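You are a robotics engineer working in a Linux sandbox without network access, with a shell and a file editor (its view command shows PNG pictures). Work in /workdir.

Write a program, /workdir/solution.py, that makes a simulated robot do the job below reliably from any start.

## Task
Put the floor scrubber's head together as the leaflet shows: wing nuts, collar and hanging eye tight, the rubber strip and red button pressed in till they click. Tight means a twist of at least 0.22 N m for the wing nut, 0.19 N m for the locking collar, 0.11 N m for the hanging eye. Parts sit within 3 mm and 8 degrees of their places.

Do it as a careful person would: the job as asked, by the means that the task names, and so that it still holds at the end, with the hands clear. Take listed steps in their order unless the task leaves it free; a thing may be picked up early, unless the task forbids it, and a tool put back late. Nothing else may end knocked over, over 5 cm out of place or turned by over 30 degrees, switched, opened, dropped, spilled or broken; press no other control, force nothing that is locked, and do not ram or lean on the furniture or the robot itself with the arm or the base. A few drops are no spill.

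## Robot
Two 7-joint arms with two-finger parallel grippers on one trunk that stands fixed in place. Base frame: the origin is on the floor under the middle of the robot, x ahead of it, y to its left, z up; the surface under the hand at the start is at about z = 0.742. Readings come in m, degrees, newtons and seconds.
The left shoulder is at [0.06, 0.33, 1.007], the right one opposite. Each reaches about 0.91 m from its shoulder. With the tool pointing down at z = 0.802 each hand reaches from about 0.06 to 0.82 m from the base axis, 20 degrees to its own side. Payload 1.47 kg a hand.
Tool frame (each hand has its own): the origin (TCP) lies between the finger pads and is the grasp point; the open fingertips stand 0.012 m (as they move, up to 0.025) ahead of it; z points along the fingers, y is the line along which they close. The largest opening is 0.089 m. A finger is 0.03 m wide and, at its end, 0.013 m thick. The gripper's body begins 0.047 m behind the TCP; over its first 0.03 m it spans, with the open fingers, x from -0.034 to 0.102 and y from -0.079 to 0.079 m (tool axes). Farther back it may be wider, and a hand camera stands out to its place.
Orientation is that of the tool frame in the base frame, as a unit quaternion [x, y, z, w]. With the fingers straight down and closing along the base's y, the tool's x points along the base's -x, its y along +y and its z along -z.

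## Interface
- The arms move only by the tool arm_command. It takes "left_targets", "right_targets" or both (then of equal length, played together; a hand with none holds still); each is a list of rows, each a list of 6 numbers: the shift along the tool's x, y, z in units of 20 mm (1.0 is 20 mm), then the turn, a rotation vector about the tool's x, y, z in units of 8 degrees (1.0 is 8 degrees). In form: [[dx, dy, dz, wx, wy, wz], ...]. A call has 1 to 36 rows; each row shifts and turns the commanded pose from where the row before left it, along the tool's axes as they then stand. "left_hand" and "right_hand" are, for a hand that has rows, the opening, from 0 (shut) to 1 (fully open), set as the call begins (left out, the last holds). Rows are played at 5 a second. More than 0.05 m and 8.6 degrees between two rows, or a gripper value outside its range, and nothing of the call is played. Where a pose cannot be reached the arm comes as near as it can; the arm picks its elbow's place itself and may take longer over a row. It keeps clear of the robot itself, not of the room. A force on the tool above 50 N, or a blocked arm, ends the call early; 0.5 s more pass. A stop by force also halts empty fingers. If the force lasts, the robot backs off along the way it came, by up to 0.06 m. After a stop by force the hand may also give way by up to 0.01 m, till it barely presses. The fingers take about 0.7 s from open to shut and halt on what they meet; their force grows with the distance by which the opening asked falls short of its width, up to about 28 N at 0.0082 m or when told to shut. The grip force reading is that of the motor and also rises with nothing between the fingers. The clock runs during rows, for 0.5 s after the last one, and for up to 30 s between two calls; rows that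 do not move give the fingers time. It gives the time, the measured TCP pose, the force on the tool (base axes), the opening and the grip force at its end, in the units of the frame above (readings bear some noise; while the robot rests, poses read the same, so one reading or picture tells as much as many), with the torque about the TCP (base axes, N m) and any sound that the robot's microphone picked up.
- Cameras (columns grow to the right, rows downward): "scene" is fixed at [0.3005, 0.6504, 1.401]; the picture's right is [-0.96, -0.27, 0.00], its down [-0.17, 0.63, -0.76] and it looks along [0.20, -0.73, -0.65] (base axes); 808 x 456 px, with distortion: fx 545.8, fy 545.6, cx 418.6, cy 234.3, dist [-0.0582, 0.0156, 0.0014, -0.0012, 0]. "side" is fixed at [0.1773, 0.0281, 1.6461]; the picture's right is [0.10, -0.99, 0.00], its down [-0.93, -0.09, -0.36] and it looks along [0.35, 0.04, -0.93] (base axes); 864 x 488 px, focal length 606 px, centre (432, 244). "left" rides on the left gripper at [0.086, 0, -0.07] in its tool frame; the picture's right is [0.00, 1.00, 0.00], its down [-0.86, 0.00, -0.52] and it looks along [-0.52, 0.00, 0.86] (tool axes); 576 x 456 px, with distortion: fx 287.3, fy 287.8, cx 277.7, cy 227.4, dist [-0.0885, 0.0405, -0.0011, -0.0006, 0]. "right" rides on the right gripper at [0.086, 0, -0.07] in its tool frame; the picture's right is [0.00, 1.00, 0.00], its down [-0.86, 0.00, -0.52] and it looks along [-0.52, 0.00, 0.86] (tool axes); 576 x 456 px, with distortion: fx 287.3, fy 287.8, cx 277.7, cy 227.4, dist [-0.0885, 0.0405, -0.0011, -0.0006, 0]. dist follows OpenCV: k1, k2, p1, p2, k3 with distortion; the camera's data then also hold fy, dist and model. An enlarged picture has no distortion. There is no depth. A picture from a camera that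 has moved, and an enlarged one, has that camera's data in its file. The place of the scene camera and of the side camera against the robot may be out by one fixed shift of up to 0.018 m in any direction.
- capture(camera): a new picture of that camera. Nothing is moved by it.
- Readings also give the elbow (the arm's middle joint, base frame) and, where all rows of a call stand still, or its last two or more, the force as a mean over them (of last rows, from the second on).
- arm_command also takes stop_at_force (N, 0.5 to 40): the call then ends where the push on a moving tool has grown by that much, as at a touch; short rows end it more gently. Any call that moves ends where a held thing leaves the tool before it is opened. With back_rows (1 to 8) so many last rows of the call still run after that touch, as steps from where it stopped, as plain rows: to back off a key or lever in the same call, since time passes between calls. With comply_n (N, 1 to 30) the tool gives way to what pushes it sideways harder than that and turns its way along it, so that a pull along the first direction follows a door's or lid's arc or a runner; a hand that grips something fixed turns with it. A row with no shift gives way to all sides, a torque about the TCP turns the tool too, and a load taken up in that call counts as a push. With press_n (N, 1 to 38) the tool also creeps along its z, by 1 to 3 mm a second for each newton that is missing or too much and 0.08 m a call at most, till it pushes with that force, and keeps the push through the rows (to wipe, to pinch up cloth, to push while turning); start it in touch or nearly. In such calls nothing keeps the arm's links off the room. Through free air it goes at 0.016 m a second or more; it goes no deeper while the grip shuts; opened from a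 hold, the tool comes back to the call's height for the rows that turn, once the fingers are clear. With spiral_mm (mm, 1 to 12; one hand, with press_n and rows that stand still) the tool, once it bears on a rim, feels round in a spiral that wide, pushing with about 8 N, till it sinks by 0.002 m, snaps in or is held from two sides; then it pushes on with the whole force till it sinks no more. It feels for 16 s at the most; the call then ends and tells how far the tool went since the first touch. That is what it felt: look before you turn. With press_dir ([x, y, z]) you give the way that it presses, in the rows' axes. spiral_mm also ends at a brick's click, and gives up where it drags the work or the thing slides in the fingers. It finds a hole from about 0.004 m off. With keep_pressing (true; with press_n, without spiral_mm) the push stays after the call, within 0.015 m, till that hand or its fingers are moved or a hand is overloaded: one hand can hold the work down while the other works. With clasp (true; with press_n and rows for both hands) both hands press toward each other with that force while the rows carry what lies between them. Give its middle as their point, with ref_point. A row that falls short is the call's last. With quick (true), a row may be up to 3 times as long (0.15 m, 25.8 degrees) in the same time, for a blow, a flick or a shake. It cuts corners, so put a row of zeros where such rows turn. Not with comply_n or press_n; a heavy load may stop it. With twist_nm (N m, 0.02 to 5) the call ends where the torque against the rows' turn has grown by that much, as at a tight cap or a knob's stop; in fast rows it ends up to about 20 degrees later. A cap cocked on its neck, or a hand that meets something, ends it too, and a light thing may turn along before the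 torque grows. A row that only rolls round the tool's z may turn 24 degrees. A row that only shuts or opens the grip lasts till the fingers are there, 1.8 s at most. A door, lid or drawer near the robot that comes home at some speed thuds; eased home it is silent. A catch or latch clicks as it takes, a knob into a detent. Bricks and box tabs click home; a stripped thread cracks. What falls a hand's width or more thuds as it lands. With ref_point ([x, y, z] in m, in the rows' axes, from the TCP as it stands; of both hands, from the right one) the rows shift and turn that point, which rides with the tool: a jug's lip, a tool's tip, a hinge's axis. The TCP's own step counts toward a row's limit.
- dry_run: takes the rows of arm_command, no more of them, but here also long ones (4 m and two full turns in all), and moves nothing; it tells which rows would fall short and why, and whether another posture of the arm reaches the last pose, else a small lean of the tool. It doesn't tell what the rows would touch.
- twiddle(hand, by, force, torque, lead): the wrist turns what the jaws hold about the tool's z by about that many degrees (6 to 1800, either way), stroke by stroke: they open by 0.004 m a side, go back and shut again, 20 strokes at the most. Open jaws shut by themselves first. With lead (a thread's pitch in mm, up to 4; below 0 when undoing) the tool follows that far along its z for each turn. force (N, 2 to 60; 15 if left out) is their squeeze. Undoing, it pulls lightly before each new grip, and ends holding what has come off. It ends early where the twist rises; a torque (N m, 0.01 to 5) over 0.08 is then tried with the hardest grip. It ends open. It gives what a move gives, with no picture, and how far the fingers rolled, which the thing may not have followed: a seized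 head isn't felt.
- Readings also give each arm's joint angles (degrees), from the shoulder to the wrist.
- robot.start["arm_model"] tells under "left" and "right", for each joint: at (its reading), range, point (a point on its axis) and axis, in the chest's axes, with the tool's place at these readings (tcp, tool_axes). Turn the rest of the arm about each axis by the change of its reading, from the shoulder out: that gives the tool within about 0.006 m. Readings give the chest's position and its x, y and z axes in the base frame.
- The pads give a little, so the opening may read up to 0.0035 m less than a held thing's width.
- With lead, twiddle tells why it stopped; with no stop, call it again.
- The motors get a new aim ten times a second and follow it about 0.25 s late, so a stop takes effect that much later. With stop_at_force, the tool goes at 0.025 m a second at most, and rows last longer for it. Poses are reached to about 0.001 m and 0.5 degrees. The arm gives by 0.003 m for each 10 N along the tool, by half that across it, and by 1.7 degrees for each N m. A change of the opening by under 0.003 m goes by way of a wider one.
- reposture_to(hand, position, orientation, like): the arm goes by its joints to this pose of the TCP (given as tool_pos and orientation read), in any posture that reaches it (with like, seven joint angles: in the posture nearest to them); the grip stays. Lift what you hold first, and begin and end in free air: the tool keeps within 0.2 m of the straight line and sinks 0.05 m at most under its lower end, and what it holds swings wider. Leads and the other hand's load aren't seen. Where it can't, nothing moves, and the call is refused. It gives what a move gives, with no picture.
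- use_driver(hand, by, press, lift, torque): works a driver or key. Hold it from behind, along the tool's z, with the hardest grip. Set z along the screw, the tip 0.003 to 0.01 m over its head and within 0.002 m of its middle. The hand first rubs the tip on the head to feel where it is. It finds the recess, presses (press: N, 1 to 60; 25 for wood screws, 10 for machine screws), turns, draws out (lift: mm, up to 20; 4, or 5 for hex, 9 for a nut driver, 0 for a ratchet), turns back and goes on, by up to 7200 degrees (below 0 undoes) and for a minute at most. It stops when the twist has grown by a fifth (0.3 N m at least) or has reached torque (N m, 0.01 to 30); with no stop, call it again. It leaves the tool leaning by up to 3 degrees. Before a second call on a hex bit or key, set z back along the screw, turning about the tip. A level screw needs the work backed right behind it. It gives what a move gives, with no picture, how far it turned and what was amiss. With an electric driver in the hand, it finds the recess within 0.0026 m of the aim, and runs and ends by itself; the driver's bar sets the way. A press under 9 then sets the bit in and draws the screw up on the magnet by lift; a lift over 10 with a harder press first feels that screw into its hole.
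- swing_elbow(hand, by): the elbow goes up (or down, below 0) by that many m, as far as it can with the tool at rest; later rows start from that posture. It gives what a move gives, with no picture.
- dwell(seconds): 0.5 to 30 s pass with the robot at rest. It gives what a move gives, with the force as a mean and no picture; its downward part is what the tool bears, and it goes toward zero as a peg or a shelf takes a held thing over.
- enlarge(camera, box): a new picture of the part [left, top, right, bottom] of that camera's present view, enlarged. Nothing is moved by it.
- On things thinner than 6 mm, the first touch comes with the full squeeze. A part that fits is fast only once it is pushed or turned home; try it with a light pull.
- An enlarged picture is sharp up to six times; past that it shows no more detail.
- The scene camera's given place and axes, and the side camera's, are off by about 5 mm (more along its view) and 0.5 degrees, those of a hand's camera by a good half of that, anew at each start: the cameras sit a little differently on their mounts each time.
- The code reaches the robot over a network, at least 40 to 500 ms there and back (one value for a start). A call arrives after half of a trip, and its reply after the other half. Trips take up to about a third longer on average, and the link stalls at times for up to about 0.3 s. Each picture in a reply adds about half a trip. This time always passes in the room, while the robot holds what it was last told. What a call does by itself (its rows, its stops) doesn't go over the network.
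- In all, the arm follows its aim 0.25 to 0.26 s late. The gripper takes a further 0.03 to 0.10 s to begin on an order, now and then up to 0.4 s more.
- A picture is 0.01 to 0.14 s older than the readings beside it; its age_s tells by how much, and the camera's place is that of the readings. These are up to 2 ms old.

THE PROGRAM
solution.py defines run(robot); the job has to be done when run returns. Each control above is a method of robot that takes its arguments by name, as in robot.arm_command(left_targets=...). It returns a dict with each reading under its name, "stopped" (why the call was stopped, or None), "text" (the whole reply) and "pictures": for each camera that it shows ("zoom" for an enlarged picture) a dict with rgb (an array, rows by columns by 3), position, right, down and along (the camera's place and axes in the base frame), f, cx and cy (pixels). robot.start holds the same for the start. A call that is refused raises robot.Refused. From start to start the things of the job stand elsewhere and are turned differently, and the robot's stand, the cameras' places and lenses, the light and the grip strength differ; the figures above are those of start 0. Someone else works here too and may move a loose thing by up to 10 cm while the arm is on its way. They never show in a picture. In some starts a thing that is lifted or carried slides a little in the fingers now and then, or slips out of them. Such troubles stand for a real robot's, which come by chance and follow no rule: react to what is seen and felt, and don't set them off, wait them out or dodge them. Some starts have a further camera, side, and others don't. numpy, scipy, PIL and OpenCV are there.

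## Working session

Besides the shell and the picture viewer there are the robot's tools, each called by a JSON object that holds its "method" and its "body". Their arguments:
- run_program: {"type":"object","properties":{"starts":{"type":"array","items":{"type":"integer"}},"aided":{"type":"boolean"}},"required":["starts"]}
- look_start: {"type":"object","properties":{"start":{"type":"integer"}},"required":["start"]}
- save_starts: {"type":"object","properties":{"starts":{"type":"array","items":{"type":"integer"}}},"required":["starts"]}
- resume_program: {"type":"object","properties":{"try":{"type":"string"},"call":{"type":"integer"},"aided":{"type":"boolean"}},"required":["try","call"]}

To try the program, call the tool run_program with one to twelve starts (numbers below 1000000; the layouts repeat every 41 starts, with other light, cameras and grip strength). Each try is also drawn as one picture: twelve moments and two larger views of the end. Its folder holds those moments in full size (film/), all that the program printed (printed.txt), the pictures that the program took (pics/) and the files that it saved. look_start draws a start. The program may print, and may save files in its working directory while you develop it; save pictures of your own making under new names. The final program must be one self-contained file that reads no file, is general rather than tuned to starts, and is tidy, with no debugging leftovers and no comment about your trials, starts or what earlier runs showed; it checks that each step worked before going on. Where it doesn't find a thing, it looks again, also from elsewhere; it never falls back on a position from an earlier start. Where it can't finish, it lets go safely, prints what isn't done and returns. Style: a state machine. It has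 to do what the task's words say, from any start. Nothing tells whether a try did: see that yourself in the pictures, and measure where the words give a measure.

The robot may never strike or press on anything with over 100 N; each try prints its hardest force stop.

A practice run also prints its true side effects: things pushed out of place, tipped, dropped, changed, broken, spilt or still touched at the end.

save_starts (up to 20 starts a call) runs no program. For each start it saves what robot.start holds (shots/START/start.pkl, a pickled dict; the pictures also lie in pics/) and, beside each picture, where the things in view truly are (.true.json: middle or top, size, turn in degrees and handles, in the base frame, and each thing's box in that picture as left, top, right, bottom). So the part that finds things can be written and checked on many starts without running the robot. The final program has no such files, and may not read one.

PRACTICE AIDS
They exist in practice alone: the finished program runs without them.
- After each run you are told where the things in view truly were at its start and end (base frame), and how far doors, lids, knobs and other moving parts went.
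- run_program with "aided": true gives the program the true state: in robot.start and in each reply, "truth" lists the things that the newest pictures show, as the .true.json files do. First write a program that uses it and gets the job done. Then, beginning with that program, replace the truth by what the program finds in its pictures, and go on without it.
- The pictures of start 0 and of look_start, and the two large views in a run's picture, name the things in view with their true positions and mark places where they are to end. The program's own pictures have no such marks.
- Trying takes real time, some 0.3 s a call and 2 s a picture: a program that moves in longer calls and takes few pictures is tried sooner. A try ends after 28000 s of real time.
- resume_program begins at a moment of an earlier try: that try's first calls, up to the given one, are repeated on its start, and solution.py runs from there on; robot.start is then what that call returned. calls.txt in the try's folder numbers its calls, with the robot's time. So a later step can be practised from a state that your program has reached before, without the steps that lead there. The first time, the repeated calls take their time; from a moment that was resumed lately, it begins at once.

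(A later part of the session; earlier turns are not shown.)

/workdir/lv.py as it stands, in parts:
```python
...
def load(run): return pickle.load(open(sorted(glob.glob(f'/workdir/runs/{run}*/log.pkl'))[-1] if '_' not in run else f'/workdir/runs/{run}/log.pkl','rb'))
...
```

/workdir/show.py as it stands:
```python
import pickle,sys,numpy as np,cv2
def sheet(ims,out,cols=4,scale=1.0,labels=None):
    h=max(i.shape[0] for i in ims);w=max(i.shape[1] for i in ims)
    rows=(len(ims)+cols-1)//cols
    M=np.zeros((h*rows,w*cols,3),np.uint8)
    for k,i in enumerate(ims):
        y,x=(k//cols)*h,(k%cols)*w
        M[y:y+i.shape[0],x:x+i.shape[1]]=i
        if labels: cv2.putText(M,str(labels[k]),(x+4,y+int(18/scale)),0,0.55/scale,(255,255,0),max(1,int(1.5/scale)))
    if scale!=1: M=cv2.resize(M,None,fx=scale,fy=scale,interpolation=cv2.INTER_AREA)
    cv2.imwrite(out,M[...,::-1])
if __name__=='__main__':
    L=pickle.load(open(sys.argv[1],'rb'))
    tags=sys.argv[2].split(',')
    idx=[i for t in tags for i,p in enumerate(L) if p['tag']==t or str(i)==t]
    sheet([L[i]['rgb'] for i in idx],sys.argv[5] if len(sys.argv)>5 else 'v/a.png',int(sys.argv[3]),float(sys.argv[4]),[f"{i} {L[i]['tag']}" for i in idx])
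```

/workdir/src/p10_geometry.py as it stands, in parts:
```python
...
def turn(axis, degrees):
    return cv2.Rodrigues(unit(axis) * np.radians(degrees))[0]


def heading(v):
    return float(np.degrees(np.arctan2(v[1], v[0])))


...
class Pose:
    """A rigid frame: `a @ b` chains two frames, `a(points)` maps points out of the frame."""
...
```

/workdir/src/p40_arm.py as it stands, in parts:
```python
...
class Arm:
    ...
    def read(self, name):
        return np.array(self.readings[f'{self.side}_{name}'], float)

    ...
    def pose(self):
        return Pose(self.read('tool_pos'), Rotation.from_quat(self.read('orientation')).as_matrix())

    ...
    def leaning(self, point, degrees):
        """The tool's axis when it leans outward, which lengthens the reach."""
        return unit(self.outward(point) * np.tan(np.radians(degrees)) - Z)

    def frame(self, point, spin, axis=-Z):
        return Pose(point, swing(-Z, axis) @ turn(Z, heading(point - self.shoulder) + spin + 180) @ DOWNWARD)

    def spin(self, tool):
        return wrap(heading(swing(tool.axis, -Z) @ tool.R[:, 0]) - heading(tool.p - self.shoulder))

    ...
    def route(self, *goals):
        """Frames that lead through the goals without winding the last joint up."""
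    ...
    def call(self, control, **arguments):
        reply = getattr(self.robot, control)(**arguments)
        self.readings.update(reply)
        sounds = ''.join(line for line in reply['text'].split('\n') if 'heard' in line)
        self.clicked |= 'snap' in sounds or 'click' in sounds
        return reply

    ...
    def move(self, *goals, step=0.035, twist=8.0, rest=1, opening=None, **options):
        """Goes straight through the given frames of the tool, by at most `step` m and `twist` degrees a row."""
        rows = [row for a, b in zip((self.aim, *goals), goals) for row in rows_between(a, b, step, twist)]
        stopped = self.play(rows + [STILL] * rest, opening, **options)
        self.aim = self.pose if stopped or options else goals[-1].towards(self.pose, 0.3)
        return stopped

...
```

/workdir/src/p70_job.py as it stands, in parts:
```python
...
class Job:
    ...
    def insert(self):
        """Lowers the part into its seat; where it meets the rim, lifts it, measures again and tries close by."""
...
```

```bash
cd /workdir; cut -c1-220 runs/026_start1/printed.txt | head -220
```

```text
[0s real 0 c0] SURVEY socket plate
[42s real 45 c28] CALIBRATE socket plate
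      BLOCK #0 q0.25 moved [-7.35 -0.62] 1.13
      BLOCK #1 q0.28 moved [-2.01  2.12] 0.84
      BLOCK #2 q0.30 moved [-4.03  1.99] 0.52
      mount d[-1.4   2.14 -4.11] r[ 0.32 -0.06 -0.06] [0.62, 0.54, 0.61, 0.6, 0.74, 0.47] 3
      BLOCK #4 q0.36 moved [-0.87  1.76] 0.07
      BLOCK #5 q0.22 moved [0.52 1.62] 0.07
      BLOCK #6 q0.40 moved [ 0.35 -1.71] 0.15
      mount d[ 1.46 -0.36 -0.92] r[ 0.05 -0.07 -0.09] [0.21, 0.19, 0.19, 0.15, 0.47, 0.18] 7
socket plate, calibrate: the views of the block do not agree
[96s real 80 c47] RECOVER socket plate
[99s real 81 c48] SURVEY socket plate
[140s real 123 c73] CALIBRATE socket plate
      BLOCK #8 q0.62 moved [-0.29  0.93] 1.02
      BLOCK #9 q0.68 moved [-0.23  0.72] 1.08
      BLOCK #10 q0.68 moved [-0.28  1.06] 0.97
      mount d[-1.46  1.41 -4.26] r[ 0.15 -0.02 -0.03] [0.59, 0.51, 0.63, 0.63, 0.69, 0.46] 11
      BLOCK #12 q0.37 moved [-0.45  1.89] 0.15
      BLOCK #13 q0.24 moved [-0.02  1.72] 0.00
      BLOCK #14 q0.41 moved [ 0.34 -2.89] -0.05
      mount d[ 1.88 -0.93 -5.04] r[-0.33  0.06 -0.02] [0.62, 0.54, 0.66, 0.53, 0.6, 0.4] 15
      BOARD #16 q0.29 moved [-1.61 -0.47] 0.05
[192s real 158 c92] SORT socket plate
      STRIP #17 q0.43 moved [-0.75 -2.05] -0.11
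      socket plate [561.8  131.69 745.16] yaw 92.3 tilt 0.0 err[-0.2   0.69  1.16] tt0
      wing nut [699.09 289.34 745.16] yaw -3.3 tilt 0.0 err[0.09 0.34 1.06] tt0
      wing nut [707.92 -57.42 744.02] yaw 93.3 tilt 0.0 err[-0.08  0.58 -0.08] tt0
      collet [705.9  240.04 745.27] yaw 0.3 tilt 0.0 err[-0.1   0.04  0.77] tt0
      locking collar [553.87 -33.15 744.35] yaw 3.0 tilt 0.0 err[-0.13  0.85  0.35] tt0
      hanging eye [ 603.04 -194.24  744.02] yaw 7.4 tilt 0.0 err[ 0.04 -0.24 -0.86] tt0
      red button [514.73 110.19 745.47] yaw 2.0 tilt 9.5 err[0.52 0.07 1.39] tt0
      rubber strip [709.86  89.86 744.  ] yaw 89.9 tilt 0.0 err[-0.14 -0.14  0.  ] tt0
[192s real 193 c92] CHOOSE socket plate
[192s real 193 c92] LOOK socket plate
      part #18 q0.48 [561.8  131.45 743.3 ] yaw 92.2 tilt 0.0 err[-0.2   0.45 -0.7 ] tt0
[233s real 222 c98] PLAN socket plate
[233s real 224 c98] PICK socket plate
      left cost 0.0 w31.0 point in tool [ 0.    0.   12.61] lean 0 picklean 0 spin -6 (0, 0) side 0
      feel 3 free off [ 0.11 -0.3  -0.73] F [0.7 0.1 0.2] 
      feel 2.5 free off [ 0.31 -0.1  -0.13] F [-0.2 -0.3 -0.8] 
      grip w 32.0 ff 27.3
      hand #19 q0.40 d[-0.13  0.03  0.01] r[0.09 0.12 0.21] err[-0.19  0.49 -0.3 ] tt0
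[254s real 238 c107] CARRY socket plate
      BLOCK #20 q0.67 moved [-0.59 -0.02] 0.11
      hand #21 q0.40 d[-0.05  0.03  0.06] r[0.03 0.04 0.02] err[-0.22  0.36 -0.56] tt0
[261s real 250 c113] INSERT socket plate
      feel 2 free off [-0.89 -0.31  1.24] F [-0.6 -0.3 -0.5] held [-0.05  0.93  0.54] yaw -0.0 tilt 0.2
[277s real 260 c117] CHECK socket plate
      BLOCK #22 q0.53 moved [0.34 0.08] -0.10
      BLOCK #23 q0.59 moved [ 0.34 -0.35] -0.07
      seated #24 q0.55 [-0.36 -0.53 -0.62] yaw -180.0 tilt 0.3 err[ 0.08 -0.01 -0.62] tt0
[287s real 270 c125] CHOOSE socket plate
[287s real 270 c125] LOOK wing nut
      part #25 q0.63 [699.19 289.36 743.69] yaw -3.4 tilt 0.0 err[ 0.19  0.36 -0.41] tt0
[299s real 280 c129] PLAN wing nut
[299s real 281 c129] PICK wing nut
      left cost 1.8 w33.8 point in tool [ 0.    0.   16.43] lean 0 picklean 0 spin -90 (0, 0) side 0
      feel 3 free off [ 0.53  0.44 -0.16] F [ 0.1 -0.3 -0.2] 
      feel 2.5 free off [-0.67  0.54 -0.36] F [-0.4 -0.3  0.1] 
      grip w 33.6 ff 27.7
      hand #26 q0.58 d[-0.1   0.   -0.13] r[-0.87 -0.44  0.84] err[-0.22  0.49 -0.64] tt2
[317s real 294 c136] CARRY wing nut
      BLOCK #27 q0.73 moved [ 0.27 -0.17] -0.10
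      hand #28 q0.60 d[ 0.01  0.   -0.04] r[-0.27  0.16  0.06] err[ 0.05 -0.43 -0.49] tt1
[321s real 302 c141] INSERT wing nut
      feel 2 TOUCH off [-0.01 -1.16  7.51] F [ 0.9 -0.6  0.7] held [ 0.25 -1.16 18.81] yaw -0.1 tilt 0.1
      BLOCK #29 q0.75 moved [-0.03  0.19] 0.07
      hand #30 q0.58 d[0.05 0.01 0.01] r[-0.13 -0.25 -0.18] err[-0.08  0.43 -0.8 ] tt1
      feel 2 free off [-0.11  0.49  0.9 ] F [ 1.2 -0.3 -0.3] held [-0.34  0.4  12.2 ] yaw -0.0 tilt 0.3
[341s real 318 c152] CHECK wing nut
      BLOCK #31 q0.78 moved [-0.34 -0.14] -0.02
      BLOCK #32 q0.50 moved [0.15 0.39] 0.03
      seated #33 q0.56 [-0.31 -0.13 10.64] yaw 75.4 tilt 0.6 err[-0.35 -0.33 -0.46] tt0
[351s real 330 c160] SCREW wing nut
      BLOCK #34 q0.72 moved [-0.72  0.14] 0.18
      feel 4 free off [-1.24  0.19 -0.8 ] F [ 0.2 -0.1  0.7] 
      BLOCK #35 q0.67 moved [ 0.8  -0.21] -0.29
      feel 4 free off [-0.4   0.29 -0.25] F [-0.4 -0.4 -0.2] 
      !! left arm_command stopped in row 10 (left hand): the torque grew by the amount asked; the commanded pose is now the measured one []
      twist -0.040 spin -5 w 11.0 F [-0.4 -0.3  0.1]
      twist 0.090 spin -10 w 11.0 F [ 0.3 -0.1  0.9]
      twist 0.103 spin -15 w 11.0 F [-1.2  1.5 -0.5]
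      twist 0.140 spin -20 w 11.0 F [ 0.8 -0.2  0.7]
      twist 0.133 spin -25 w 11.0 F [0.5 0.3 2.8]
      twist 0.237 spin -29 w 11.0 F [0.6 0.1 2. ]
      twist 0.277 spin -34 w 11.0 F [0.7 0.7 3.8]
      twist 0.317 spin -39 w 11.0 F [0.  0.4 3.5]
      twist 0.397 spin -44 w 11.0 F [0.6 0.3 3.3]
      widths [58.2, 12.2, 11.9, 12.1, 12.1, 12.8, 11.9, 12.2, 11.7, 12.2, 12.3, 12.1, 11.9, 11.2]
[525s real 665 c241] CHECK wing nut
wing nut, check: the right hand did not get there: it fell short
[530s real 667 c242] RECOVER wing nut
[532s real 668 c243] CHOOSE wing nut
[532s real 668 c243] CHECK wing nut
      BLOCK #36 q0.71 moved [ 0.14 -1.15] -0.08
      BLOCK #37 q0.55 moved [-0.25  0.12] -0.08
      seated #38 q0.45 [-0.24 -0.25  4.11] yaw 32.0 tilt 0.5 err[-0.16  0.63 -0.99] tt0
[542s real 681 c251] CHOOSE wing nut
[542s real 681 c251] LOOK wing nut
      part #39 q0.73 [708.64 -57.96 743.09] yaw 93.5 tilt 0.0 err[ 0.64  0.04 -1.01] tt0
[556s real 691 c255] PLAN wing nut
      dry run failed
      dry run failed
      dry run failed
      dry run failed
      dry run failed
      dry run failed
      dry run failed
      dry run failed
      dry run failed
      dry run failed
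      dry run failed
      dry run failed
      dry run failed
      dry run failed
      dry run failed
      dry run failed
      dry run failed
      dry run failed
      dry run failed
      dry run failed
[556s real 708 c255] MAKE_ROOM wing nut
      BLOCK #40 q0.70 moved [0.24 0.03] 0.03
      feel 4 free off [ 0.13 -0.61  0.  ] F [-0.4  0.6 -0.3] 
      grip w 58.3 ff 28.1
      feel 10 free off [ 1.41  0.95 -0.1 ] F [2.3 0.7 2.5] 
      BLOCK #41 q0.69 moved [-0.58 -0.4 ] -0.12
[583s real 729 c267] LOOK wing nut
      !! right arm_command  ['right hand out of reach, approached as far as the arm can: row 10 (row 10: joint 1 at its end (1 is at the shoulder); short by 0.002 m and 7.0 degrees)']
wing nut, look: the right hand did not get there: it fell short
[599s real 740 c271] RECOVER wing nut
      !! right arm_command  ['right hand out of reach, approached as far as the arm can: row 2 (row 2: joint 1 at its end (1 is at the shoulder); short by 0.005 m and 3.0 degrees)']
[601s real 741 c272] CHOOSE wing nut
[601s real 741 c272] LOOK wing nut
wing nut, look: the right hand did not get there: it fell short
[604s real 743 c273] RECOVER wing nut
[606s real 744 c274] CHOOSE wing nut
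[606s real 744 c274] LOOK wing nut
wing nut, look: the right hand did not get there: it fell short
[608s real 746 c275] RECOVER wing nut
[610s real 747 c276] CHOOSE wing nut
[610s real 747 c276] LOOK wing nut
      !! right arm_command  ['right hand out of reach, approached as far as the arm can: row 13 (row 13: joint 1 at its end (1 is at the shoulder); short by 0.002 m and 4.0 degrees)']
wing nut, look: the right hand did not get there: it fell short
[616s real 752 c279] RECOVER wing nut
      !! right arm_command  ['right hand out of reach, approached as far as the arm can: row 3 (row 3: joint 1 at its end (1 is at the shoulder); short by 0.013 m and 4.0 degrees)']
[618s real 753 c280] CHOOSE wing nut
[618s real 753 c280] LOOK wing nut
wing nut, look: the right hand did not get there: it fell short
[621s real 756 c281] RECOVER wing nut
[623s real 757 c282] CHOOSE wing nut
[623s real 757 c282] LOOK wing nut
wing nut, look: the right hand did not get there: it fell short
[625s real 758 c283] RECOVER wing nut
[627s real 759 c284] CHOOSE wing nut
[627s real 759 c284] LOOK wing nut
      !! right arm_command  ['right hand out of reach, approached as far as the arm can: row 11 (row 11: joint 1 at its end (1 is at the shoulder); short by 0.002 m and 7.0 degrees)']
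wing nut, look: the right hand did not get there: it fell short
[633s real 765 c287] RECOVER wing nut
      !! right arm_command  ['right hand out of reach, approached as far as the arm can: row 2 (row 2: joint 1 at its end (1 is at the shoulder); short by 0.005 m and 3.0 degrees)']
[634s real 766 c288] CHOOSE wing nut
[634s real 766 c288] LOOK wing nut
wing nut, look: the right hand did not get there: it fell short
[638s real 769 c289] RECOVER wing nut
[639s real 770 c290] CHOOSE wing nut
[639s real 770 c290] LOOK wing nut
wing nut, look: the right hand did not get there: it fell short
[642s real 772 c291] RECOVER wing nut
[643s real 773 c292] CHOOSE wing nut
[643s real 773 c292] LOOK wing nut
      !! right arm_command  ['right hand out of reach, approached as far as the arm can: row 13 (row 13: joint 1 at its end (1 is at the shoulder); short by 0.002 m and 4.0 degrees)']
wing nut, look: the right hand did not get there: it fell short
[650s real 779 c295] FINISH wing nut
      !! right arm_command  ['right hand out of reach, approached as far as the arm can: row 3 (row 3: joint 1 at its end (1 is at the shoulder); short by 0.011 m and 4.0 degrees)']
Not done: wing nut, collet, locking collar, hanging eye, red button, rubber strip
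```

```bash
cd /workdir; ls runs/026_start1; head -c 2500 runs/026_start1/calls.txt; python -c "
import pickle
s=pickle.load(open('shots/1/start.pkl','rb'))
print(s.keys())
import pprint
for k in ('left','right'):
    print(k); 
    for a,b in s['arm_model'][k].items(): print('  ',a,b)
print(s['text'])
"
```

```text
calls.txt
film
film.png
log.pkl
pics
printed.txt
solution.py
1 7.0 s arm_command
2 9.4 s arm_command
3 9.8 s enlarge
4 10.6 s enlarge
5 11.3 s enlarge
6 12.1 s enlarge
7 17.7 s arm_command
8 18.1 s enlarge
9 19.1 s enlarge
10 20.0 s enlarge
11 20.8 s enlarge
12 21.5 s enlarge
13 22.2 s enlarge
14 25.6 s arm_command
15 31.8 s arm_command
16 32.2 s enlarge
17 32.9 s enlarge
18 33.6 s enlarge
19 34.2 s enlarge
20 35.0 s enlarge
21 35.7 s enlarge
22 42.1 s arm_command
23 42.6 s enlarge
24 43.3 s enlarge
25 44.0 s enlarge
26 44.7 s enlarge
27 45.4 s enlarge
28 46.1 s enlarge
29 59.8 s arm_command
30 60.3 s enlarge
31 60.9 s enlarge
32 65.1 s arm_command
33 65.5 s enlarge
34 66.2 s enlarge
35 71.6 s arm_command
36 72.1 s enlarge
37 72.7 s enlarge
38 78.3 s arm_command
39 83.9 s arm_command
40 84.3 s enlarge
41 84.9 s enlarge
42 89.2 s arm_command
43 89.6 s enlarge
44 90.2 s enlarge
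45 95.5 s arm_command
46 95.9 s enlarge
47 96.5 s enlarge
48 99.0 s arm_command
49 107.1 s arm_command
50 107.5 s enlarge
51 108.2 s enlarge
52 108.9 s enlarge
53 109.5 s enlarge
54 115.6 s arm_command
55 116.0 s enlarge
56 116.7 s enlarge
57 117.4 s enlarge
58 118.2 s enlarge
59 118.9 s enlarge
60 119.6 s enlarge
61 123.2 s arm_command
62 130.2 s arm_command
63 130.6 s enlarge
64 131.2 s enlarge
65 131.9 s enlarge
66 132.6 s enlarge
67 139.5 s arm_command
68 139.9 s enlarge
69 140.6 s enlarge
70 141.3 s enlarge
71 142.0 s enlarge
72 142.7 s enlarge
73 143.5 s enlarge
74 156.8 s arm_command
75 157.2 s enlarge
76 157.8 s enlarge
77 162.1 s arm_command
78 162.5 s enlarge
79 163.1 s enlarge
80 168.4 s arm_command
81 168.8 s enlarge
82 169.4 s enlarge
83 174.9 s arm_command
84 180.4 s arm_command
85 180.9 s enlarge
86 181.6 s enlarge
87 185.9 s arm_command
88 186.3 s enlarge
89 187.0 s enlarge
90 192.3 s arm_command
91 192.7 s enlarge
92 193.3 s enlarge
93 226.1 s arm_command
94 226.5 s enlarge
95 227.2 s enlarge
96 232.8 s arm_command
97 233.3 s enlarge
98 233.9 s enlarge
99 240.3 s dry_run
100 243.5 s arm_command
101 243.9 s enlarge
102 244.6 s enlarge
103 247.9 s arm_command
104 250.0 s arm_command
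105 251.4 s arm_command
106 253.9 s arm_command
107 254.4 s enlarge
108 255.0 s enlarge
109 260.6 s arm_command
110 261.0 s enlarge
111 261.6 s enlarge
112 262.2 s enlarge
113 263.2 s enlarge
114 263.9 s enlarge
115 268.3 s arm_command
116 274.0 s arm_command
117 275.4 s arm_command
118 277.1 s arm_command
119 279.4 s arm_command
120 279.8 s enlarge
121 280.4 s enlarge
122 281.3 s enlarge
123 286.7 s arm_command
124 287.1 s enlarge
125 287.8 s enlargedict_keys(['stopped', 'text', 't', 'left_tool_pos', 'left_orientation', 'left_ft_force', 'left_moment', 'left_gripper_width', 'left_finger_force', 'left_joint angles', 'left_elbow', 'right_tool_pos', 'right_orientation', 'right_ft_force', 'right_moment', 'right_gripper_width', 'right_finger_force', 'right_joint angles', 'right_elbow', 'chest position', 'chest axes', 'pictures', 'arm_model'])
left
   at [71.05, -20.65, -41.51, 122.72, -14.22, 73.45, -144.45]
   range [[-175.0, 175.0], [-116.0, 118.0], [-175.0, 175.0], [-3.0, 181.0], [-175.0, 175.0], [-95.0, 178.0], [-175.0, 175.0]]
   point [[0.06, 0.33, 0.0], [0.06, 0.33, 0.0], [0.0264, 0.4277, 0.2742], [0.0713, 0.4043, 0.288], [0.367, 0.2165, 0.263], [0.367, 0.2165, 0.263], [0.4291, 0.1724, 0.1661]]
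   axis [[0.0, 0.0, -1.0], [0.9458, 0.3247, 0.0], [0.1145, -0.3336, -0.9357], [0.5069, 0.8297, -0.2338], [-0.7807, 0.5569, 0.2835], [0.5812, 0.8138, 0.0019], [-0.0023, -0.0008, 1.0]]
   slides [False, False, False, False, False, False, False]
   tcp [0.4294, 0.1725, 0.0163]
   tool_axes [[-1.0, -0.0003, -0.0023], [-0.0003, 1.0, 0.0008], [0.0023, 0.0008, -1.0]]
right
   at [21.31, -2.96, 4.07, 106.77, 0.21, 76.18, -154.67]
   range [[-175.0, 175.0], [-116.0, 118.0], [-175.0, 175.0], [-3.0, 181.0], [-175.0, 175.0], [-95.0, 178.0], [-175.0, 175.0]]
   point [[0.06, -0.33, 0.0], [0.06, -0.33, 0.0], [0.0459, -0.3355, 0.2926], [0.0933, -0.313, 0.2953], [0.4105, -0.1626, 0.2888], [0.4105, -0.1626, 0.2888], [0.4792, -0.1301, 0.1918]]
   axis [[0.0, 0.0, 1.0], [-0.3634, 0.9316, 0.0], [-0.0481, -0.0188, 0.9987], [-0.4285, 0.9035, -0.0037], [0.8778, 0.4153, -0.2388], [-0.4277, 0.9039, -0.0001], [0.0, 0.0, -1.0]]
   slides [False, False, False, False, False, False, False]
   tcp [0.4792, -0.1301, 0.042]
   tool_axes [[-1.0, 0.0001, 0.0], [0.0001, 1.0, 0.0], [0.0, 0.0, -1.0]]
t: 0.0
left_tool_pos: [0.4295, 0.1726, 1.0232]
left_orientation: [0.0, 1.0, 0.0, 0.001]
left_ft_force: [1.1, 0.6, 0.3]
left_moment: [0.0, -0.01, 0.02]
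left_gripper_width: 0.0888
left_finger_force: 0.0
left_joint angles: [71.1, -20.7, -41.5, 122.7, -14.2, 73.4, -144.4]
left_elbow: [0.0735, 0.4043, 1.296]
right_tool_pos: [0.4791, -0.1299, 1.0492]
right_orientation: [0.0, 1.0, 0.0, 0.0]
right_ft_force: [0.5, -0.3, 0.4]
right_moment: [0.01, -0.02, 0.0]
right_gripper_width: 0.0889
right_finger_force: 0.1
right_joint angles: [21.3, -3.0, 4.1, 106.8, 0.2, 76.2, -154.7]
right_elbow: [0.0927, -0.3136, 1.3031]
chest position: [0.0001, 0.0, 1.007]
chest axes: [[1.0, 0.0, 0.0], [0.0, 1.0, 0.0], [0.0, 0.0, 1.0]]
```

```bash
cd /workdir; cut -c1-200 runs/026_start14/printed.txt | sed -n '20,400p' | grep -v "twist " 
```

```text
      red button [534.78 -74.73 743.21] yaw -8.9 tilt 0.0 err[ 0.78 -0.73 -0.74] tt0
      rubber strip [659.57 190.11 744.  ] yaw 90.4 tilt 0.0 err[-0.43  0.11  0.  ] tt0
[81s real 105 c45] CHOOSE socket plate
[81s real 105 c45] LOOK socket plate
      part #10 q0.50 [495.95 233.47 743.41] yaw 81.9 tilt 0.0 err[-0.05  0.47 -0.59] tt0
[119s real 126 c51] PLAN socket plate
[119s real 128 c51] PICK socket plate
      left cost -0.0 w31.0 point in tool [ 0.    0.   12.61] lean 0 picklean 0 spin 94 (180, 0) side 0
      feel 3 free off [ 0.71 -0.22 -0.42] F [-0.2 -0.9 -0.3] 
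      feel 2.5 free off [ 0.71 -0.22  0.58] F [ 0.  -0.1  0.3] 
      grip w 32.2 ff 21.8
      hand #11 q0.46 d[ 0.11 -0.08  0.05] r[-0.14 -0.49 -0.11] err[-0.18  0.55 -0.55] tt0
[138s real 141 c60] CARRY socket plate
      BLOCK #12 q0.35 moved [ 0.31 -0.08] -0.26
      hand #13 q0.43 d[ 0.02 -0.02  0.04] r[-0.08  0.18  0.04] err[ 0.18  0.14 -1.08] tt1
[148s real 156 c66] INSERT socket plate
      feel 2 TOUCH off [-0.95  0.45  0.61] F [-0.2 -0.2 -0.3] held [ 0.39  0.86 -0.09] yaw 0.0 tilt 0.2
[162s real 166 c70] CHECK socket plate
      BLOCK #14 q0.55 moved [-0.21 -0.18] 0.31
      BLOCK #15 q0.69 moved [0.21 0.  ] -0.09
      seated #16 q0.46 [-0.58 -0.66 -0.23] yaw 179.7 tilt 0.3 err[-0.36  0.14 -0.23] tt0
[170s real 176 c78] CHOOSE socket plate
[170s real 176 c78] LOOK wing nut
      part #17 q0.56 [528.   337.49 740.31] yaw 34.8 tilt 0.0 err[-0.    0.49  0.21] tt0
[180s real 184 c82] PLAN wing nut
[180s real 185 c82] PICK wing nut
      left cost 2.5 w33.8 point in tool [ 0.    0.   16.43] lean 0 picklean 0 spin -56 (0, 0) side 0
      feel 3 free off [ 0.78  0.28 -0.21] F [-0.4 -0.2  0. ] 
      feel 2.5 free off [ 0.08 -0.02 -0.11] F [0.  1.  0.2] 
      grip w 34.4 ff 22.1
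      hand #18 q0.60 d[-0.14 -0.03 -0.16] r[ 0.43 -0.17  0.05] err[-0.66  0.64 -0.56] tt0
[193s real 192 c89] CARRY wing nut
      BLOCK #19 q0.71 moved [-0.05  0.46] 0.06
      hand #20 q0.58 d[ 0.07 -0.01  0.02] r[-0.03 -0.49  0.55] err[-0.49  0.24 -0.79] tt0
[196s real 199 c94] INSERT wing nut
      feel 2 TOUCH off [-0.11 -0.38  7.21] F [ 0.1  1.1 -0.9] held [-0.3  -0.38 18.51] yaw 0.0 tilt 0.3
      feel 5 TOUCH off [ 0.19 -0.18  7.01] F [-0.5 -0.6  0.3] held [ 0.09 -0.19 18.31] yaw 0.0 tilt 0.2
      BLOCK #21 q0.72 moved [-0.1   0.09] -0.12
      hand #22 q0.55 d[ 0.02  0.01 -0.02] r[0.12 0.17 0.07] err[ 0.52  0.42 -0.57] tt1
      feel 2 TOUCH off [-0.46 -0.57  6.83] F [0.  0.4 0.5] held [-0.42 -0.48 18.13] yaw 0.1 tilt 0.2
      feel 5 TOUCH off [-0.36 -0.47  6.73] F [-0.8  0.2  0.5] held [-0.27 -0.42 18.03] yaw 0.1 tilt 0.2
      hand #23 q0.55 d[ 0.01 -0.01 -0.03] r[0.05 0.07 0.04] err[ 0.22  0.74 -0.05] tt1
      feel 2 TOUCH off [-0.19  0.34 -0.45] F [-1.   0.7  0. ] held [-0.23  0.7  10.85] yaw -0.1 tilt 0.2
[220s real 223 c111] CHECK wing nut
      BLOCK #24 q0.78 moved [-0.09 -0.43] 0.08
      BLOCK #25 q0.63 moved [-0.29  0.08] -0.08
      seated #26 q0.54 [-0.12 -0.25 10.43] yaw 90.5 tilt 0.3 err[-0.43  0.29 -0.67] tt0
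[228s real 234 c119] SCREW wing nut
      BLOCK #27 q0.63 moved [-0.09 -0.08] -0.17
      feel 4 free off [1.21 0.63 1.3 ] F [-0.7 -0.1 -0.2] 
      BLOCK #28 q0.67 moved [-0.19  1.63] 0.07
      feel 4 free off [-0.04 -0.55 -0.34] F [ 0.7  1.  -1. ] 
      !! left arm_command stopped in row 8 (left hand): the torque grew by the amount asked; the commanded pose is now the measured one []
      widths [57.9, 12.1, 12.6, 12.0, 12.5, 12.4, 12.1, 11.9, 11.7, 11.7, 12.0, 11.7, 11.9, 11.5]
[381s real 514 c200] CHECK wing nut
      BLOCK #29 q0.65 moved [0.06 0.15] 0.13
      BLOCK #30 q0.59 moved [-0.06  0.06] 0.00
      seated #31 q0.35 [-0.02 -0.16  4.86] yaw 47.1 tilt 0.7 err[ 0.47 -0.46 -0.24] tt0
[394s real 533 c209] CHOOSE wing nut
[394s real 533 c209] LOOK wing nut
      part #32 q0.63 [463.1  113.97 743.7 ] yaw 100.8 tilt 0.0 err[ 0.1  -0.03 -0.4 ] tt0
[405s real 544 c213] PLAN wing nut
[405s real 545 c213] PICK wing nut
      left cost 1.6 w33.8 point in tool [ 0.    0.   16.43] lean 0 picklean 0 spin -141 (180, 0) side 0
      feel 3 free off [-0.54  1.26 -0.47] F [ 0.4 -0.5  0.4] 
      feel 2.5 free off [ 1.06 -0.64  0.13] F [ 0.2  0.5 -0.2] 
      grip w 33.4 ff 22.0
      hand #33 q0.52 d[-0.17 -0.05 -0.13] r[ 0.73 -0.57 -0.54] err[ 0.49 -0.1  -0.53] tt2
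[419s real 557 c220] CARRY wing nut
      BLOCK #34 q0.71 moved [-0.07 -0.94] -0.03
      hand #35 q0.58 d[-0.03 -0.05 -0.08] r[ 0.43  0.66 -0.15] err[-0.26 -0.01  0.36] tt2
[423s real 566 c225] INSERT wing nut
      feel 2 free off [-0.16  0.35  0.85] F [-0.7 -0.3 -0.6] held [-0.27  0.27 12.15] yaw -0.1 tilt 0.1
[432s real 572 c229] CHECK wing nut
      BLOCK #36 q0.77 moved [0.07 0.07] -0.14
      BLOCK #37 q0.68 moved [ 0.05 -0.11] 0.12
      seated #38 q0.48 [-0.1  -0.   11.11] yaw 74.5 tilt 0.2 err[ 0.03 -0.42  0.01] tt0
[440s real 585 c237] SCREW wing nut
      BLOCK #39 q0.75 moved [-0.17  0.66] -0.19
      feel 4 free off [-0.38 -0.73 -0.3 ] F [0.1 0.5 1. ] 
      BLOCK #40 q0.61 moved [ 0.02 -0.92] 0.09
      feel 4 free off [ 1.25 -0.16 -1.02] F [ 0.6  0.2 -0.3] 
      widths [58.1, 12.1, 11.7, 12.0, 12.4, 12.1, 12.0]
wing nut, screw: the hand could not turn back
[506s real 702 c266] RECOVER wing nut
[510s real 706 c269] CHOOSE wing nut
[510s real 706 c269] CHECK wing nut
      BLOCK #41 q0.74 moved [0.44 0.38] -0.28
      BLOCK #42 q0.71 moved [-0.22 -0.13] 0.05
      seated #43 q0.49 [0.21 0.14 8.46] yaw 67.1 tilt 0.2 err[-0.19  0.24  0.36] tt0
[522s real 722 c278] SCREW wing nut
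      BLOCK #44 q0.70 moved [0.01 0.66] 0.06
      feel 4 free off [-0.75  0.71  0.6 ] F [ 0.1 -0.2 -0.8] 
      BLOCK #45 q0.65 moved [-0.35 -0.95] 0.17
      feel 4 free off [0.39 0.32 1.13] F [0.5 0.2 0. ] 
      widths [58.1, 11.5, 12.0, 12.4, 11.8, 11.4]
wing nut, screw: the hand could not turn back
[585s real 835 c305] RECOVER wing nut
[589s real 842 c308] CHOOSE wing nut
[589s real 842 c308] CHECK wing nut
      BLOCK #46 q0.74 moved [ 0.77 -0.14] -0.30
      BLOCK #47 q0.67 moved [-0.45 -0.52] 0.09
      seated #48 q0.49 [0.21 0.32 7.04] yaw 76.7 tilt 0.6 err[0.11 0.36 0.94] tt0
[602s real 858 c317] SCREW wing nut
      BLOCK #49 q0.60 moved [0.3  0.66] 0.03
      feel 4 free off [0.18 0.3  0.4 ] F [-0.3  0.5 -0.4] 
      BLOCK #50 q0.67 moved [-0.38 -0.52] -0.00
      feel 4 free off [-0.7   1.25 -0.16] F [ 0.2  0.4 -0.1] 
      !! right arm_command stopped in row 9 (right hand): the torque grew by the amount asked; the commanded pose is now the measured one []
      widths [58.1, 12.3, 11.2, 12.3, 11.9]
[686s real 1009 c371] CHECK wing nut
      BLOCK #51 q0.68 moved [ 0.03 -1.18] -0.25
      BLOCK #52 q0.63 moved [-0.05  0.47] -0.14
      seated #53 q0.43 [0.26 0.01 4.61] yaw 30.4 tilt 0.4 err[-0.22  0.38 -0.49] tt0
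[699s real 1025 c380] CHOOSE wing nut
[699s real 1025 c380] LOOK collet
      part #54 q0.54 [521.94 100.78 744.32] yaw -0.9 tilt 0.0 err[-0.06 -0.22 -0.18] tt0
[710s real 1032 c384] PLAN collet
      dry run failed
      dry run failed
      dry run failed
      dry run failed
      dry run failed
[710s real 1040 c384] PICK collet
      right cost 3.5 w30.4 point in tool [-0.    0.   21.65] lean 8 picklean 8 spin 1 (225, 0) side 0
      feel 3 free off [ 0.57 -0.35  0.11] F [-0.2  0.2  0.8] 
      feel 2.5 free off [ 0.17  0.75 -0.69] F [-0.4  0.3 -0.3] 
      grip w 29.6 ff 21.9
      hand #55 q0.41 d[-0.03  0.06 -0.02] r[ 0.61 -1.75  0.19] err[-0.48  0.21  0.36] tt0
[726s real 1049 c391] CARRY collet
      BLOCK #56 q0.57 moved [0.36 0.2 ] 0.11
      hand #57 q0.42 d[ 0.97  0.09 -0.75] r[ 0.21  1.51 -0.01] err[0.67 0.83 1.18] tt2
[730s real 1059 c396] INSERT collet
      feel 2 TOUCH off [ 0.15 -0.08  8.66] F [0.6 1.3 0.5] held [-0.04  0.1  43.46] yaw -0.2 tilt 0.2
      BLOCK #58 q0.47 moved [0.42 0.15] -0.16
      hand #59 q0.48 d[-0.01  0.    0.04] r[-0.12 -0.13 -0.02] err[0.63 0.92 1.52] tt1
      feel 2 TOUCH off [-0.29 -0.31  4.52] F [0.4 0.6 0.1] held [ 0.45 -0.11 39.32] yaw -0.1 tilt 0.1
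      feel 5 free off [ 0.01 -0.01  1.02] F [-1.   1.3  2.1] held [ 0.01 -0.05 35.82] yaw -0.0 tilt 0.1
[749s real 1082 c408] CHECK collet
      BLOCK #60 q0.69 moved [ 0.21 -0.81] 0.37
      BLOCK #61 q0.64 moved [-0.17  0.33] -0.14
      seated #62 q0.54 [-0.52  0.12 32.85] yaw 149.7 tilt 2.6 err[0.51 0.37 1.34] tt0
[764s real 1095 c417] CHOOSE collet
[764s real 1095 c417] LOOK locking collar
      part #63 q0.58 [518.03  28.85 743.71] yaw 1.0 tilt 0.0 err[ 0.03 -0.15 -0.29] tt0
[773s real 1103 c421] PLAN locking collar
[773s real 1104 c421] PICK locking collar
      left cost 1.0 w39.5 point in tool [ 0.    0.   16.94] lean 0 picklean 0 spin -101 (45, 0) side 0
      feel 3 free off [ 0.01 -0.41  0.93] F [-0.9  1.4  0.1] 
      feel 2.5 free off [-0.19  0.59 -0.47] F [-0.1  0.7 -0.1] 
      grip w 39.9 ff 21.9
      hand #64 q0.55 d[-0.05 -0.04 -0.09] r[-0.05 -0.48 -0.01] err[ 0.57 -0.12 -0.17] tt0
[790s real 1116 c428] CARRY locking collar
      BLOCK #65 q0.59 moved [-0.01 -0.01] 0.21
      hand #66 q0.55 d[ 0.06 -0.03 -0.09] r[ 0.07 -0.09  0.03] err[-0.33  0.42 -0.29] tt0
[798s real 1129 c433] INSERT locking collar
      feel 2 TOUCH off [0.25 0.07 0.81] F [-0.1 -1.   0. ] held [-0.06  0.3  44.11] yaw -0.0 tilt 0.2
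[808s real 1137 c437] CHECK locking collar
      BLOCK #67 q0.58 moved [0.16 0.7 ] -0.04
      BLOCK #68 q0.68 moved [-0.48 -0.48] 0.00
      seated #69 q0.66 [ 0.01 -0.19 44.43] yaw 165.0 tilt 0.2 err[-0.11  0.42  0.43] tt0
[816s real 1148 c445] SCREW locking collar
      BLOCK #70 q0.68 moved [-0.24  0.7 ] -0.39
      feel 4 free off [-0.14 -0.37 -0.5 ] F [ 0.8 -0.5  0.2] 
      BLOCK #71 q0.68 moved [ 0.19 -0.46] 0.37
      feel 4 free off [-0.04 -0.13 -0.47] F [-1.  -1.   0.5] 
      !! left arm_command stopped in row 22 (left hand): the torque grew by the amount asked; the commanded pose is now the measured one []
      widths [58.1, 38.8, 38.9, 38.7, 38.6, 38.5, 39.0]
[902s real 1338 c490] CHECK locking collar
      BLOCK #72 q0.59 moved [ 0.06 -0.11] -0.14
      BLOCK #73 q0.60 moved [-0.31 -0.06] 0.08
      seated #74 q0.62 [ 0.03  0.15 34.9 ] yaw -143.2 tilt 0.3 err[-0.32 -0.29 -0.1 ] tt0
[915s real 1352 c499] CHOOSE locking collar
[915s real 1352 c499] LOOK hanging eye
      part #75 q0.64 [602.23 -57.87 744.06] yaw 144.8 tilt 0.0 err[ 0.23  0.13 -0.82] tt0
[924s real 1360 c503] PLAN hanging eye
[924s real 1361 c503] PICK hanging eye
      left cost 0.1 w25.5 point in tool [ 0.    0.   18.37] lean 0 picklean 0 spin -90 (180, 0) side 0
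      feel 3 free off [ 0.26 -1.14  0.22] F [ 0.4 -0.9  0.2] 
      feel 2.5 free off [-0.34  1.16 -0.38] F [-0.1  0.  -0.1] 
      grip w 25.7 ff 21.9
      hand #76 q0.59 d[-0.09 -0.03 -0.07] r[ 0.19 -1.1  -0.47] err[0.05 0.33 0.3 ] tt0
[937s real 1371 c510] CARRY hanging eye
      BLOCK #77 q0.63 moved [0.36 1.12] -0.07
      hand #78 q0.61 d[-0.01 -0.03  0.02] r[ 0.09  0.01 -0.28] err[ 0.15 -0.26 -0.41] tt1
[942s real 1380 c515] INSERT hanging eye
      feel 2 TOUCH off [ 1.24 -0.14  5.47] F [-0.4 -0.3  0.7] held [ 1.19 -0.21 -0.23] yaw -0.1 tilt 0.1
      BLOCK #79 q0.58 moved [-0.28  0.07] 0.11
      hand #80 q0.62 d[-0.02 -0.02  0.  ] r[ 0.09 -0.02 -0.19] err[-0.32 -0.34  0.09] tt1
      feel 2 TOUCH off [0.2  0.11 1.07] F [-0.2 -0.2  0.8] held [ 0.22  0.08 -4.63] yaw -0.0 tilt 0.0
[956s real 1393 c526] CHECK hanging eye
      BLOCK #81 q0.64 moved [-0.25  0.08] -0.03
      BLOCK #82 q0.49 moved [ 0.08 -0.07] -0.04
      seated #83 q0.58 [ 0.08 -0.   -4.95] yaw 90.5 tilt 0.8 err[-0.29 -0.4  -0.83] tt0
[964s real 1403 c534] SCREW hanging eye
      BLOCK #84 q0.65 moved [-0.22 -1.19] -0.20
      feel 4 free off [-0.41 -0.52  1.3 ] F [ 0.2 -0.5 -0.2] 
      BLOCK #85 q0.64 moved [0.09 1.09] 0.01
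      feel 4 free off [-1.61 -0.79 -0.24] F [0.4 0.  0. ] 
      !! left arm_command stopped in row 9 (left hand): the torque grew by the amount asked; the commanded pose is now the measured one []
      widths [58.2, 5.0, 4.9, 4.9, 4.4, 4.7, 4.7, 4.5]
[1058s real 1589 c582] CHECK hanging eye
      BLOCK #86 q0.64 moved [0.11 0.35] -0.11
      BLOCK #87 q0.70 moved [ 0.05 -0.1 ] 0.03
      seated #88 q0.63 [-0.05 -0.1  -9.49] yaw 90.6 tilt 0.7 err[ 0.42  0.59 -0.37] tt0
[1070s real 1604 c591] CHOOSE hanging eye
[1070s real 1604 c591] LOOK red button
      part #89 q0.66 [534.38 -73.94 743.82] yaw -2.8 tilt 0.0 err[ 0.38  0.06 -0.13] tt0
[1082s real 1612 c595] PLAN red button
[1082s real 1613 c595] PICK red button
      left cost 4.8 w17.8 point in tool [-5.   0.  21.5] lean 0 picklean 0 spin 67 (210, 0) side 0
      feel 3 free off [-0.9   0.51  0.26] F [ 0.  -0.6  0.3] 
      feel 2.5 free off [ 0.1  -0.09  0.86] F [-0.3  0.6  0.1] 
      grip w 17.5 ff 22.1
      hand #90 q0.48 d[-2.22 -0.01  1.97] r[-0.6  -5.92 -0.01] err[-2.35 -1.54 -2.07] tt1
[1095s real 1622 c602] CARRY red button
      BLOCK #91 q0.62 moved [-0.63 -1.77] 0.08
      hand #92 q0.49 d[-0.05 -0.    0.08] r[-0.15 -0.01 -0.04] err[ 0.1   2.69 -2.09] tt6
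[1101s real 1631 c607] INSERT red button
      feel 2 TOUCH off [0.32 0.33 5.06] F [-0.3  1.1  1.6] held [ 0.41 -0.42 -2.92] yaw -0.3 tilt 0.2
      feel 5 TOUCH off [ 0.82 -0.47  4.76] F [-0.3 -0.2  1.1] held [-0.45 -0.78 -3.23] yaw 0.3 tilt 0.1
      BLOCK #93 q0.64 moved [0.24 0.09] 0.07
      hand #94 q0.53 d[-1.16 -0.    1.03] r[-0.36  1.42  0.  ] err[ 0.14  3.6  -4.23] tt6
      feel 2 TOUCH off [-0.08  0.07  4.07] F [-0.6 -1.1  1. ] held [ 0.03 -0.01 -3.94] yaw -0.0 tilt 0.2
[1118s real 1651 c619] CHECK red button
      BLOCK #95 q0.58 moved [-0.11  0.19] -0.21
      BLOCK #96 q0.62 moved [ 0.6  -0.08] 0.11
      seated #97 q0.26 [-1.72 -0.85 -2.58] yaw 180.0 tilt 0.8 err[-0.03 -1.06  1.47] tt31
[1126s real 1660 c627] PRESS red button
      !! left arm_command stopped in row 17 (left hand): the force on the tool changed by as much as was asked; the commanded pose now lies on the row's line, as far along as t ['heard: snap']
      feel 10 TOUCH off [-0.53 -0.06  5.94] F [0.1 0.  0.6] 
[1141s real 1672 c631] CHECK red button
      BLOCK #98 q0.63 moved [-0.14  0.13] -0.08
      BLOCK #99 q0.66 moved [ 0.21 -0.18] 0.05
      seated #100 q0.66 [-0.2  -0.13 -8.62] yaw 180.0 tilt 1.2 err[-0.29  0.36 -0.58] tt0
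[1149s real 1684 c639] CHOOSE red button
[1149s real 1684 c639] LOOK rubber strip
      part #101 q0.38 [660.54 190.37 743.75] yaw 90.4 tilt 1.1 err[ 0.24  0.36 -0.25] tt0
[1160s real 1701 c647] PLAN rubber strip
[1160s real 1706 c647] PICK rubber strip
      left cost 7.7 w6.0 point in tool [-5.    0.   22.17] lean 0 picklean 1 spin 100 (180, 0) side 1
      feel 3 free off [-0.03 -0.85 -0.71] F [-0.3  0.3  0.4] 
      feel 2.5 free off [0.27 1.05 0.39] F [-0.2 -0.1  0.1] 
      grip w 6.2 ff 21.1
      hand #102 q0.47 d[-0.22 -0.09 -0.16] r[ 0.39 -0.06 -0.4 ] err[ 0.16 -0.01  0.51] tt1
[1184s real 1726 c658] CARRY rubber strip
      BLOCK #103 q0.66 moved [0.03 0.82] -0.05
      hand #104 q0.41 d[ 0.03 -0.02 -0.21] r[ 0.59  0.13 -0.03] err[-0.08 -0.02 -0.8 ] tt1
[1194s real 1745 c665] INSERT_STRIP rubber strip
      feel 2 TOUCH off [-0.14 -0.98  3.09] F [-0.5 -0.7 -0.1] held [ 2.18 -1.21  9.77] yaw -0.0 tilt 11.5
      !! left arm_command  ['heard: snap']
      feel 7 free off [ 0.86 -0.05  1.73] F [-1.   0.3  2.7] held [-2.5  -0.54 -9.71] yaw 0.2 tilt 0.1
      hand #105 q0.34 d[-1.01 -0.08  1.17] r[ 0.2  17.34  0.35] err[  0.25  -2.64 -11.27] tt0
[1218s real 1780 c676] CHECK rubber strip
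      BLOCK #106 q0.35 moved [2.53 0.71] -0.03
      BLOCK #107 q0.43 moved [ 0.22 -0.46] 0.05
      seated #108 q0.44 [ -0.14   1.08 -10.05] yaw -179.9 tilt 2.2 err[ 0.27  0.09 -0.06] tt0
[1228s real 1793 c684] CHOOSE rubber strip
[1228s real 1793 c684] FINISH rubber strip
The scrubber head is put together.
```

```bash
cd /workdir; cat src/p20_shapes.py | sed -n '1,200p' | grep -n "def \|^[A-Z_]* =\|^class " | cut -c1-150; cat > solution.py <<'EOF'
import sys; sys.path.insert(0,'/workdir')
from dev import *
def run(robot):
    R=dict(robot.start); arms=[Arm(robot,s,R) for s in ('left','right')]
    def show(a,tag):
        j=a.read('joint angles'); print(tag,a.side,'j',j,'az %.0f'%(-a.sign*heading(a.pose.p-a.shoulder)),'spin %.0f'%a.spin(a.pose),'elbow',a.read('elbow')*1000,'t %.0f'%R['t'],flush=True)
    for a in arms: show(a,'start')
    l,r=arms
    l.move(*l.route(l.frame(np.array([.42,.42,1.06]),0))); show(l,'park')
    a=r
    park=a.frame(np.array([.42,-.42,1.06]),0)
    def go(T,tag):
        rep=a.move(*a.route(T)); show(a,tag+' gap %.1f %.1f'%(a.pose.gap(T)[0]*1000,a.pose.gap(T)[1]))
    hold=Pose([.62,-.06,.90],turn(Z,-90)@turn(Y,50)@DOWNWARD)
    for k in range(3):
        go(park,'park')
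        go(hold,'hold')
        go(a.frame(np.array([.6,.05,.93]),100),'view')
        go(a.frame(np.array([.7,-.05,.93]),-100,a.leaning(np.array([.7,-.05,.93]),15)),'view')
    go(park,'park')
    rep=a.call('swing_elbow',hand='right',by=0.3); show(a,'swing'); print(rep['text'][:600])
    go(hold,'hold'); go(park,'park')
    rep=a.call('reposture_to',hand='right',position=park.p.tolist(),orientation=Rotation.from_matrix(park.R).as_quat().tolist(),like=[-14,-10,0,100,0,70,0]); a.aim=a.pose; show(a,'repost'); print(rep['text'][:600])
    go(hold,'hold'); go(park,'park')
EOF
```

```text
5:def lathe(profile, sides=32):
16:def prism(outline, z0, z1):
22:def rectangle(x0, x1, y0, y1):
26:def circle(x, y, r, sides=24):
30:def placed(faces, p=(0, 0, 0), R=None):
34:def box(x0, x1, y0, y1, z0, z1, rounding=0.0):
40:def post(x, y, radius, z0, z1):
44:def moved(boxes, pose, margin=0.0):
48:def dotted(boxes, spacing):
60:class Shape:
67:    def __init__(self, faces, spacing, openings=(), boxes=(), dark=False):
95:    def sprinkle(self, count):
103:    def hides(self, eye, points):
117:    def facing(self, eye):
123:    def outline(self, eye):
128:ON_EDGE = turn(X, 90)
129:STUDS = [(-60, -7), (60, -7)]
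131:STUD = lathe([(0, 0), (2.95, 0), (2.95, 18.7), (2, 20.1), (0, 20.1)], 16)
132:WING = placed(prism([(6, 1), (16.8, 12.7), (16.3, 18.8), (12, 19.8), (4.3, 8.6)], -1.4, 1.4), R=ON_EDGE)
134:BLOCK = Shape(prism(rectangle(-135, 135, -28.9, 28.9), -22.5, 0) + [f for s in STUDS for f in placed(STUD, (*s, 0))],
138:PLATE = Shape(prism(rectangle(-73.9, 73.9, -16.9, 16.9), 0, 4.9)
141:NUT = Shape(lathe([(3.35, 0), (6.9, 0), (5.6, 9.9), (3.35, 9.9)], 24) + WING + placed(WING, R=turn(Z, 180)), 1.0,
143:COLLET = Shape(lathe([(9.5, 0), (11.55, 0), (11.55, 12), (15.1, 12), (13.2, 21), (9.5, 21)]), 1.5,
145:COLLAR = Shape(lathe([(16, 0), (20, 0), (20, 20.5), (18.5, 22), (11.5, 22), (11.5, 18.5), (16, 18.5)]), 1.5,
147:EYE = Shape(lathe([(0, 0), (2.2, 0), (2.2, 8.5), (6, 8.5), (6, 10.7), (0, 10.7)], 16)
150:BUTTON = Shape(lathe([(0, 0), (5, 0), (5, 8), (9, 8), (9, 16.4), (8.55, 17.5), (7.5, 18.1), (0, 18.1)]), 1.5,
152:STRIP = Shape(placed(prism([(-2.9, 0), (2.9, 0), (2.9, 24.6), (1.15, 32), (-1.15, 32), (-2.9, 24.6)], -100, 100),
157:BOARD = Shape(prism(rectangle(-110, 110, -225, 225), -4, 0) + prism(rectangle(-73, -44, -146.5, -117.5), 0, 11)
160:GROUND = [box(-900, 900, -900, 900, -200, -4), box(-110, 110, -225, 225, -20, 0), box(-110, 110, 240, 700, -20, 0),
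162:LEAFLETS = (moved([box(0, 30, -215, 700, 0, 325)], Pose((0.116, 0, 0), turn(Y, 36)))
164:HOLDERS = [box(-73, -44, -146.5, -117.5, 0, 11), box(-70.5, -46.5, -204, -180, 0, 11), post(19.5, 190, 5, 0, 10),
166:OTHER_JOBS = [post(-50, 325, 11, 0, 27), box(-78, 52, 390, 532, 0, 8), post(-15, 460, 60, 0, 155),
169:CLIPS = Pose((0.085, 0.085, 0), turn(Z, 90))
172:FINGER = Shape(prism(rectangle(-15.6, 15.6, -0.2, 7.8), -40, 0.6) + prism(rectangle(-10, 10, 7, 14.5), -45, -7)
176:PALM = [box(-8, 8, -79, 79, -85, -41), box(-34, 34, -50, 50, -150, -45), box(30, 110, -18, 18, -130, -65),
178:WRIST = [post(0, 0, 50, -310, -150)]
179:FINGER_DOTS = dotted(FINGER.boxes, 6 * MM)
180:HAND_DOTS = np.r_[dotted(moved(PALM, Pose(), 2 * MM), 17 * MM), dotted(WRIST, 24 * MM)]
183:def fingertip(width):
188:def fingers(width):
193:def hand_boxes(width):
198:def hand_dots(*widths):
```

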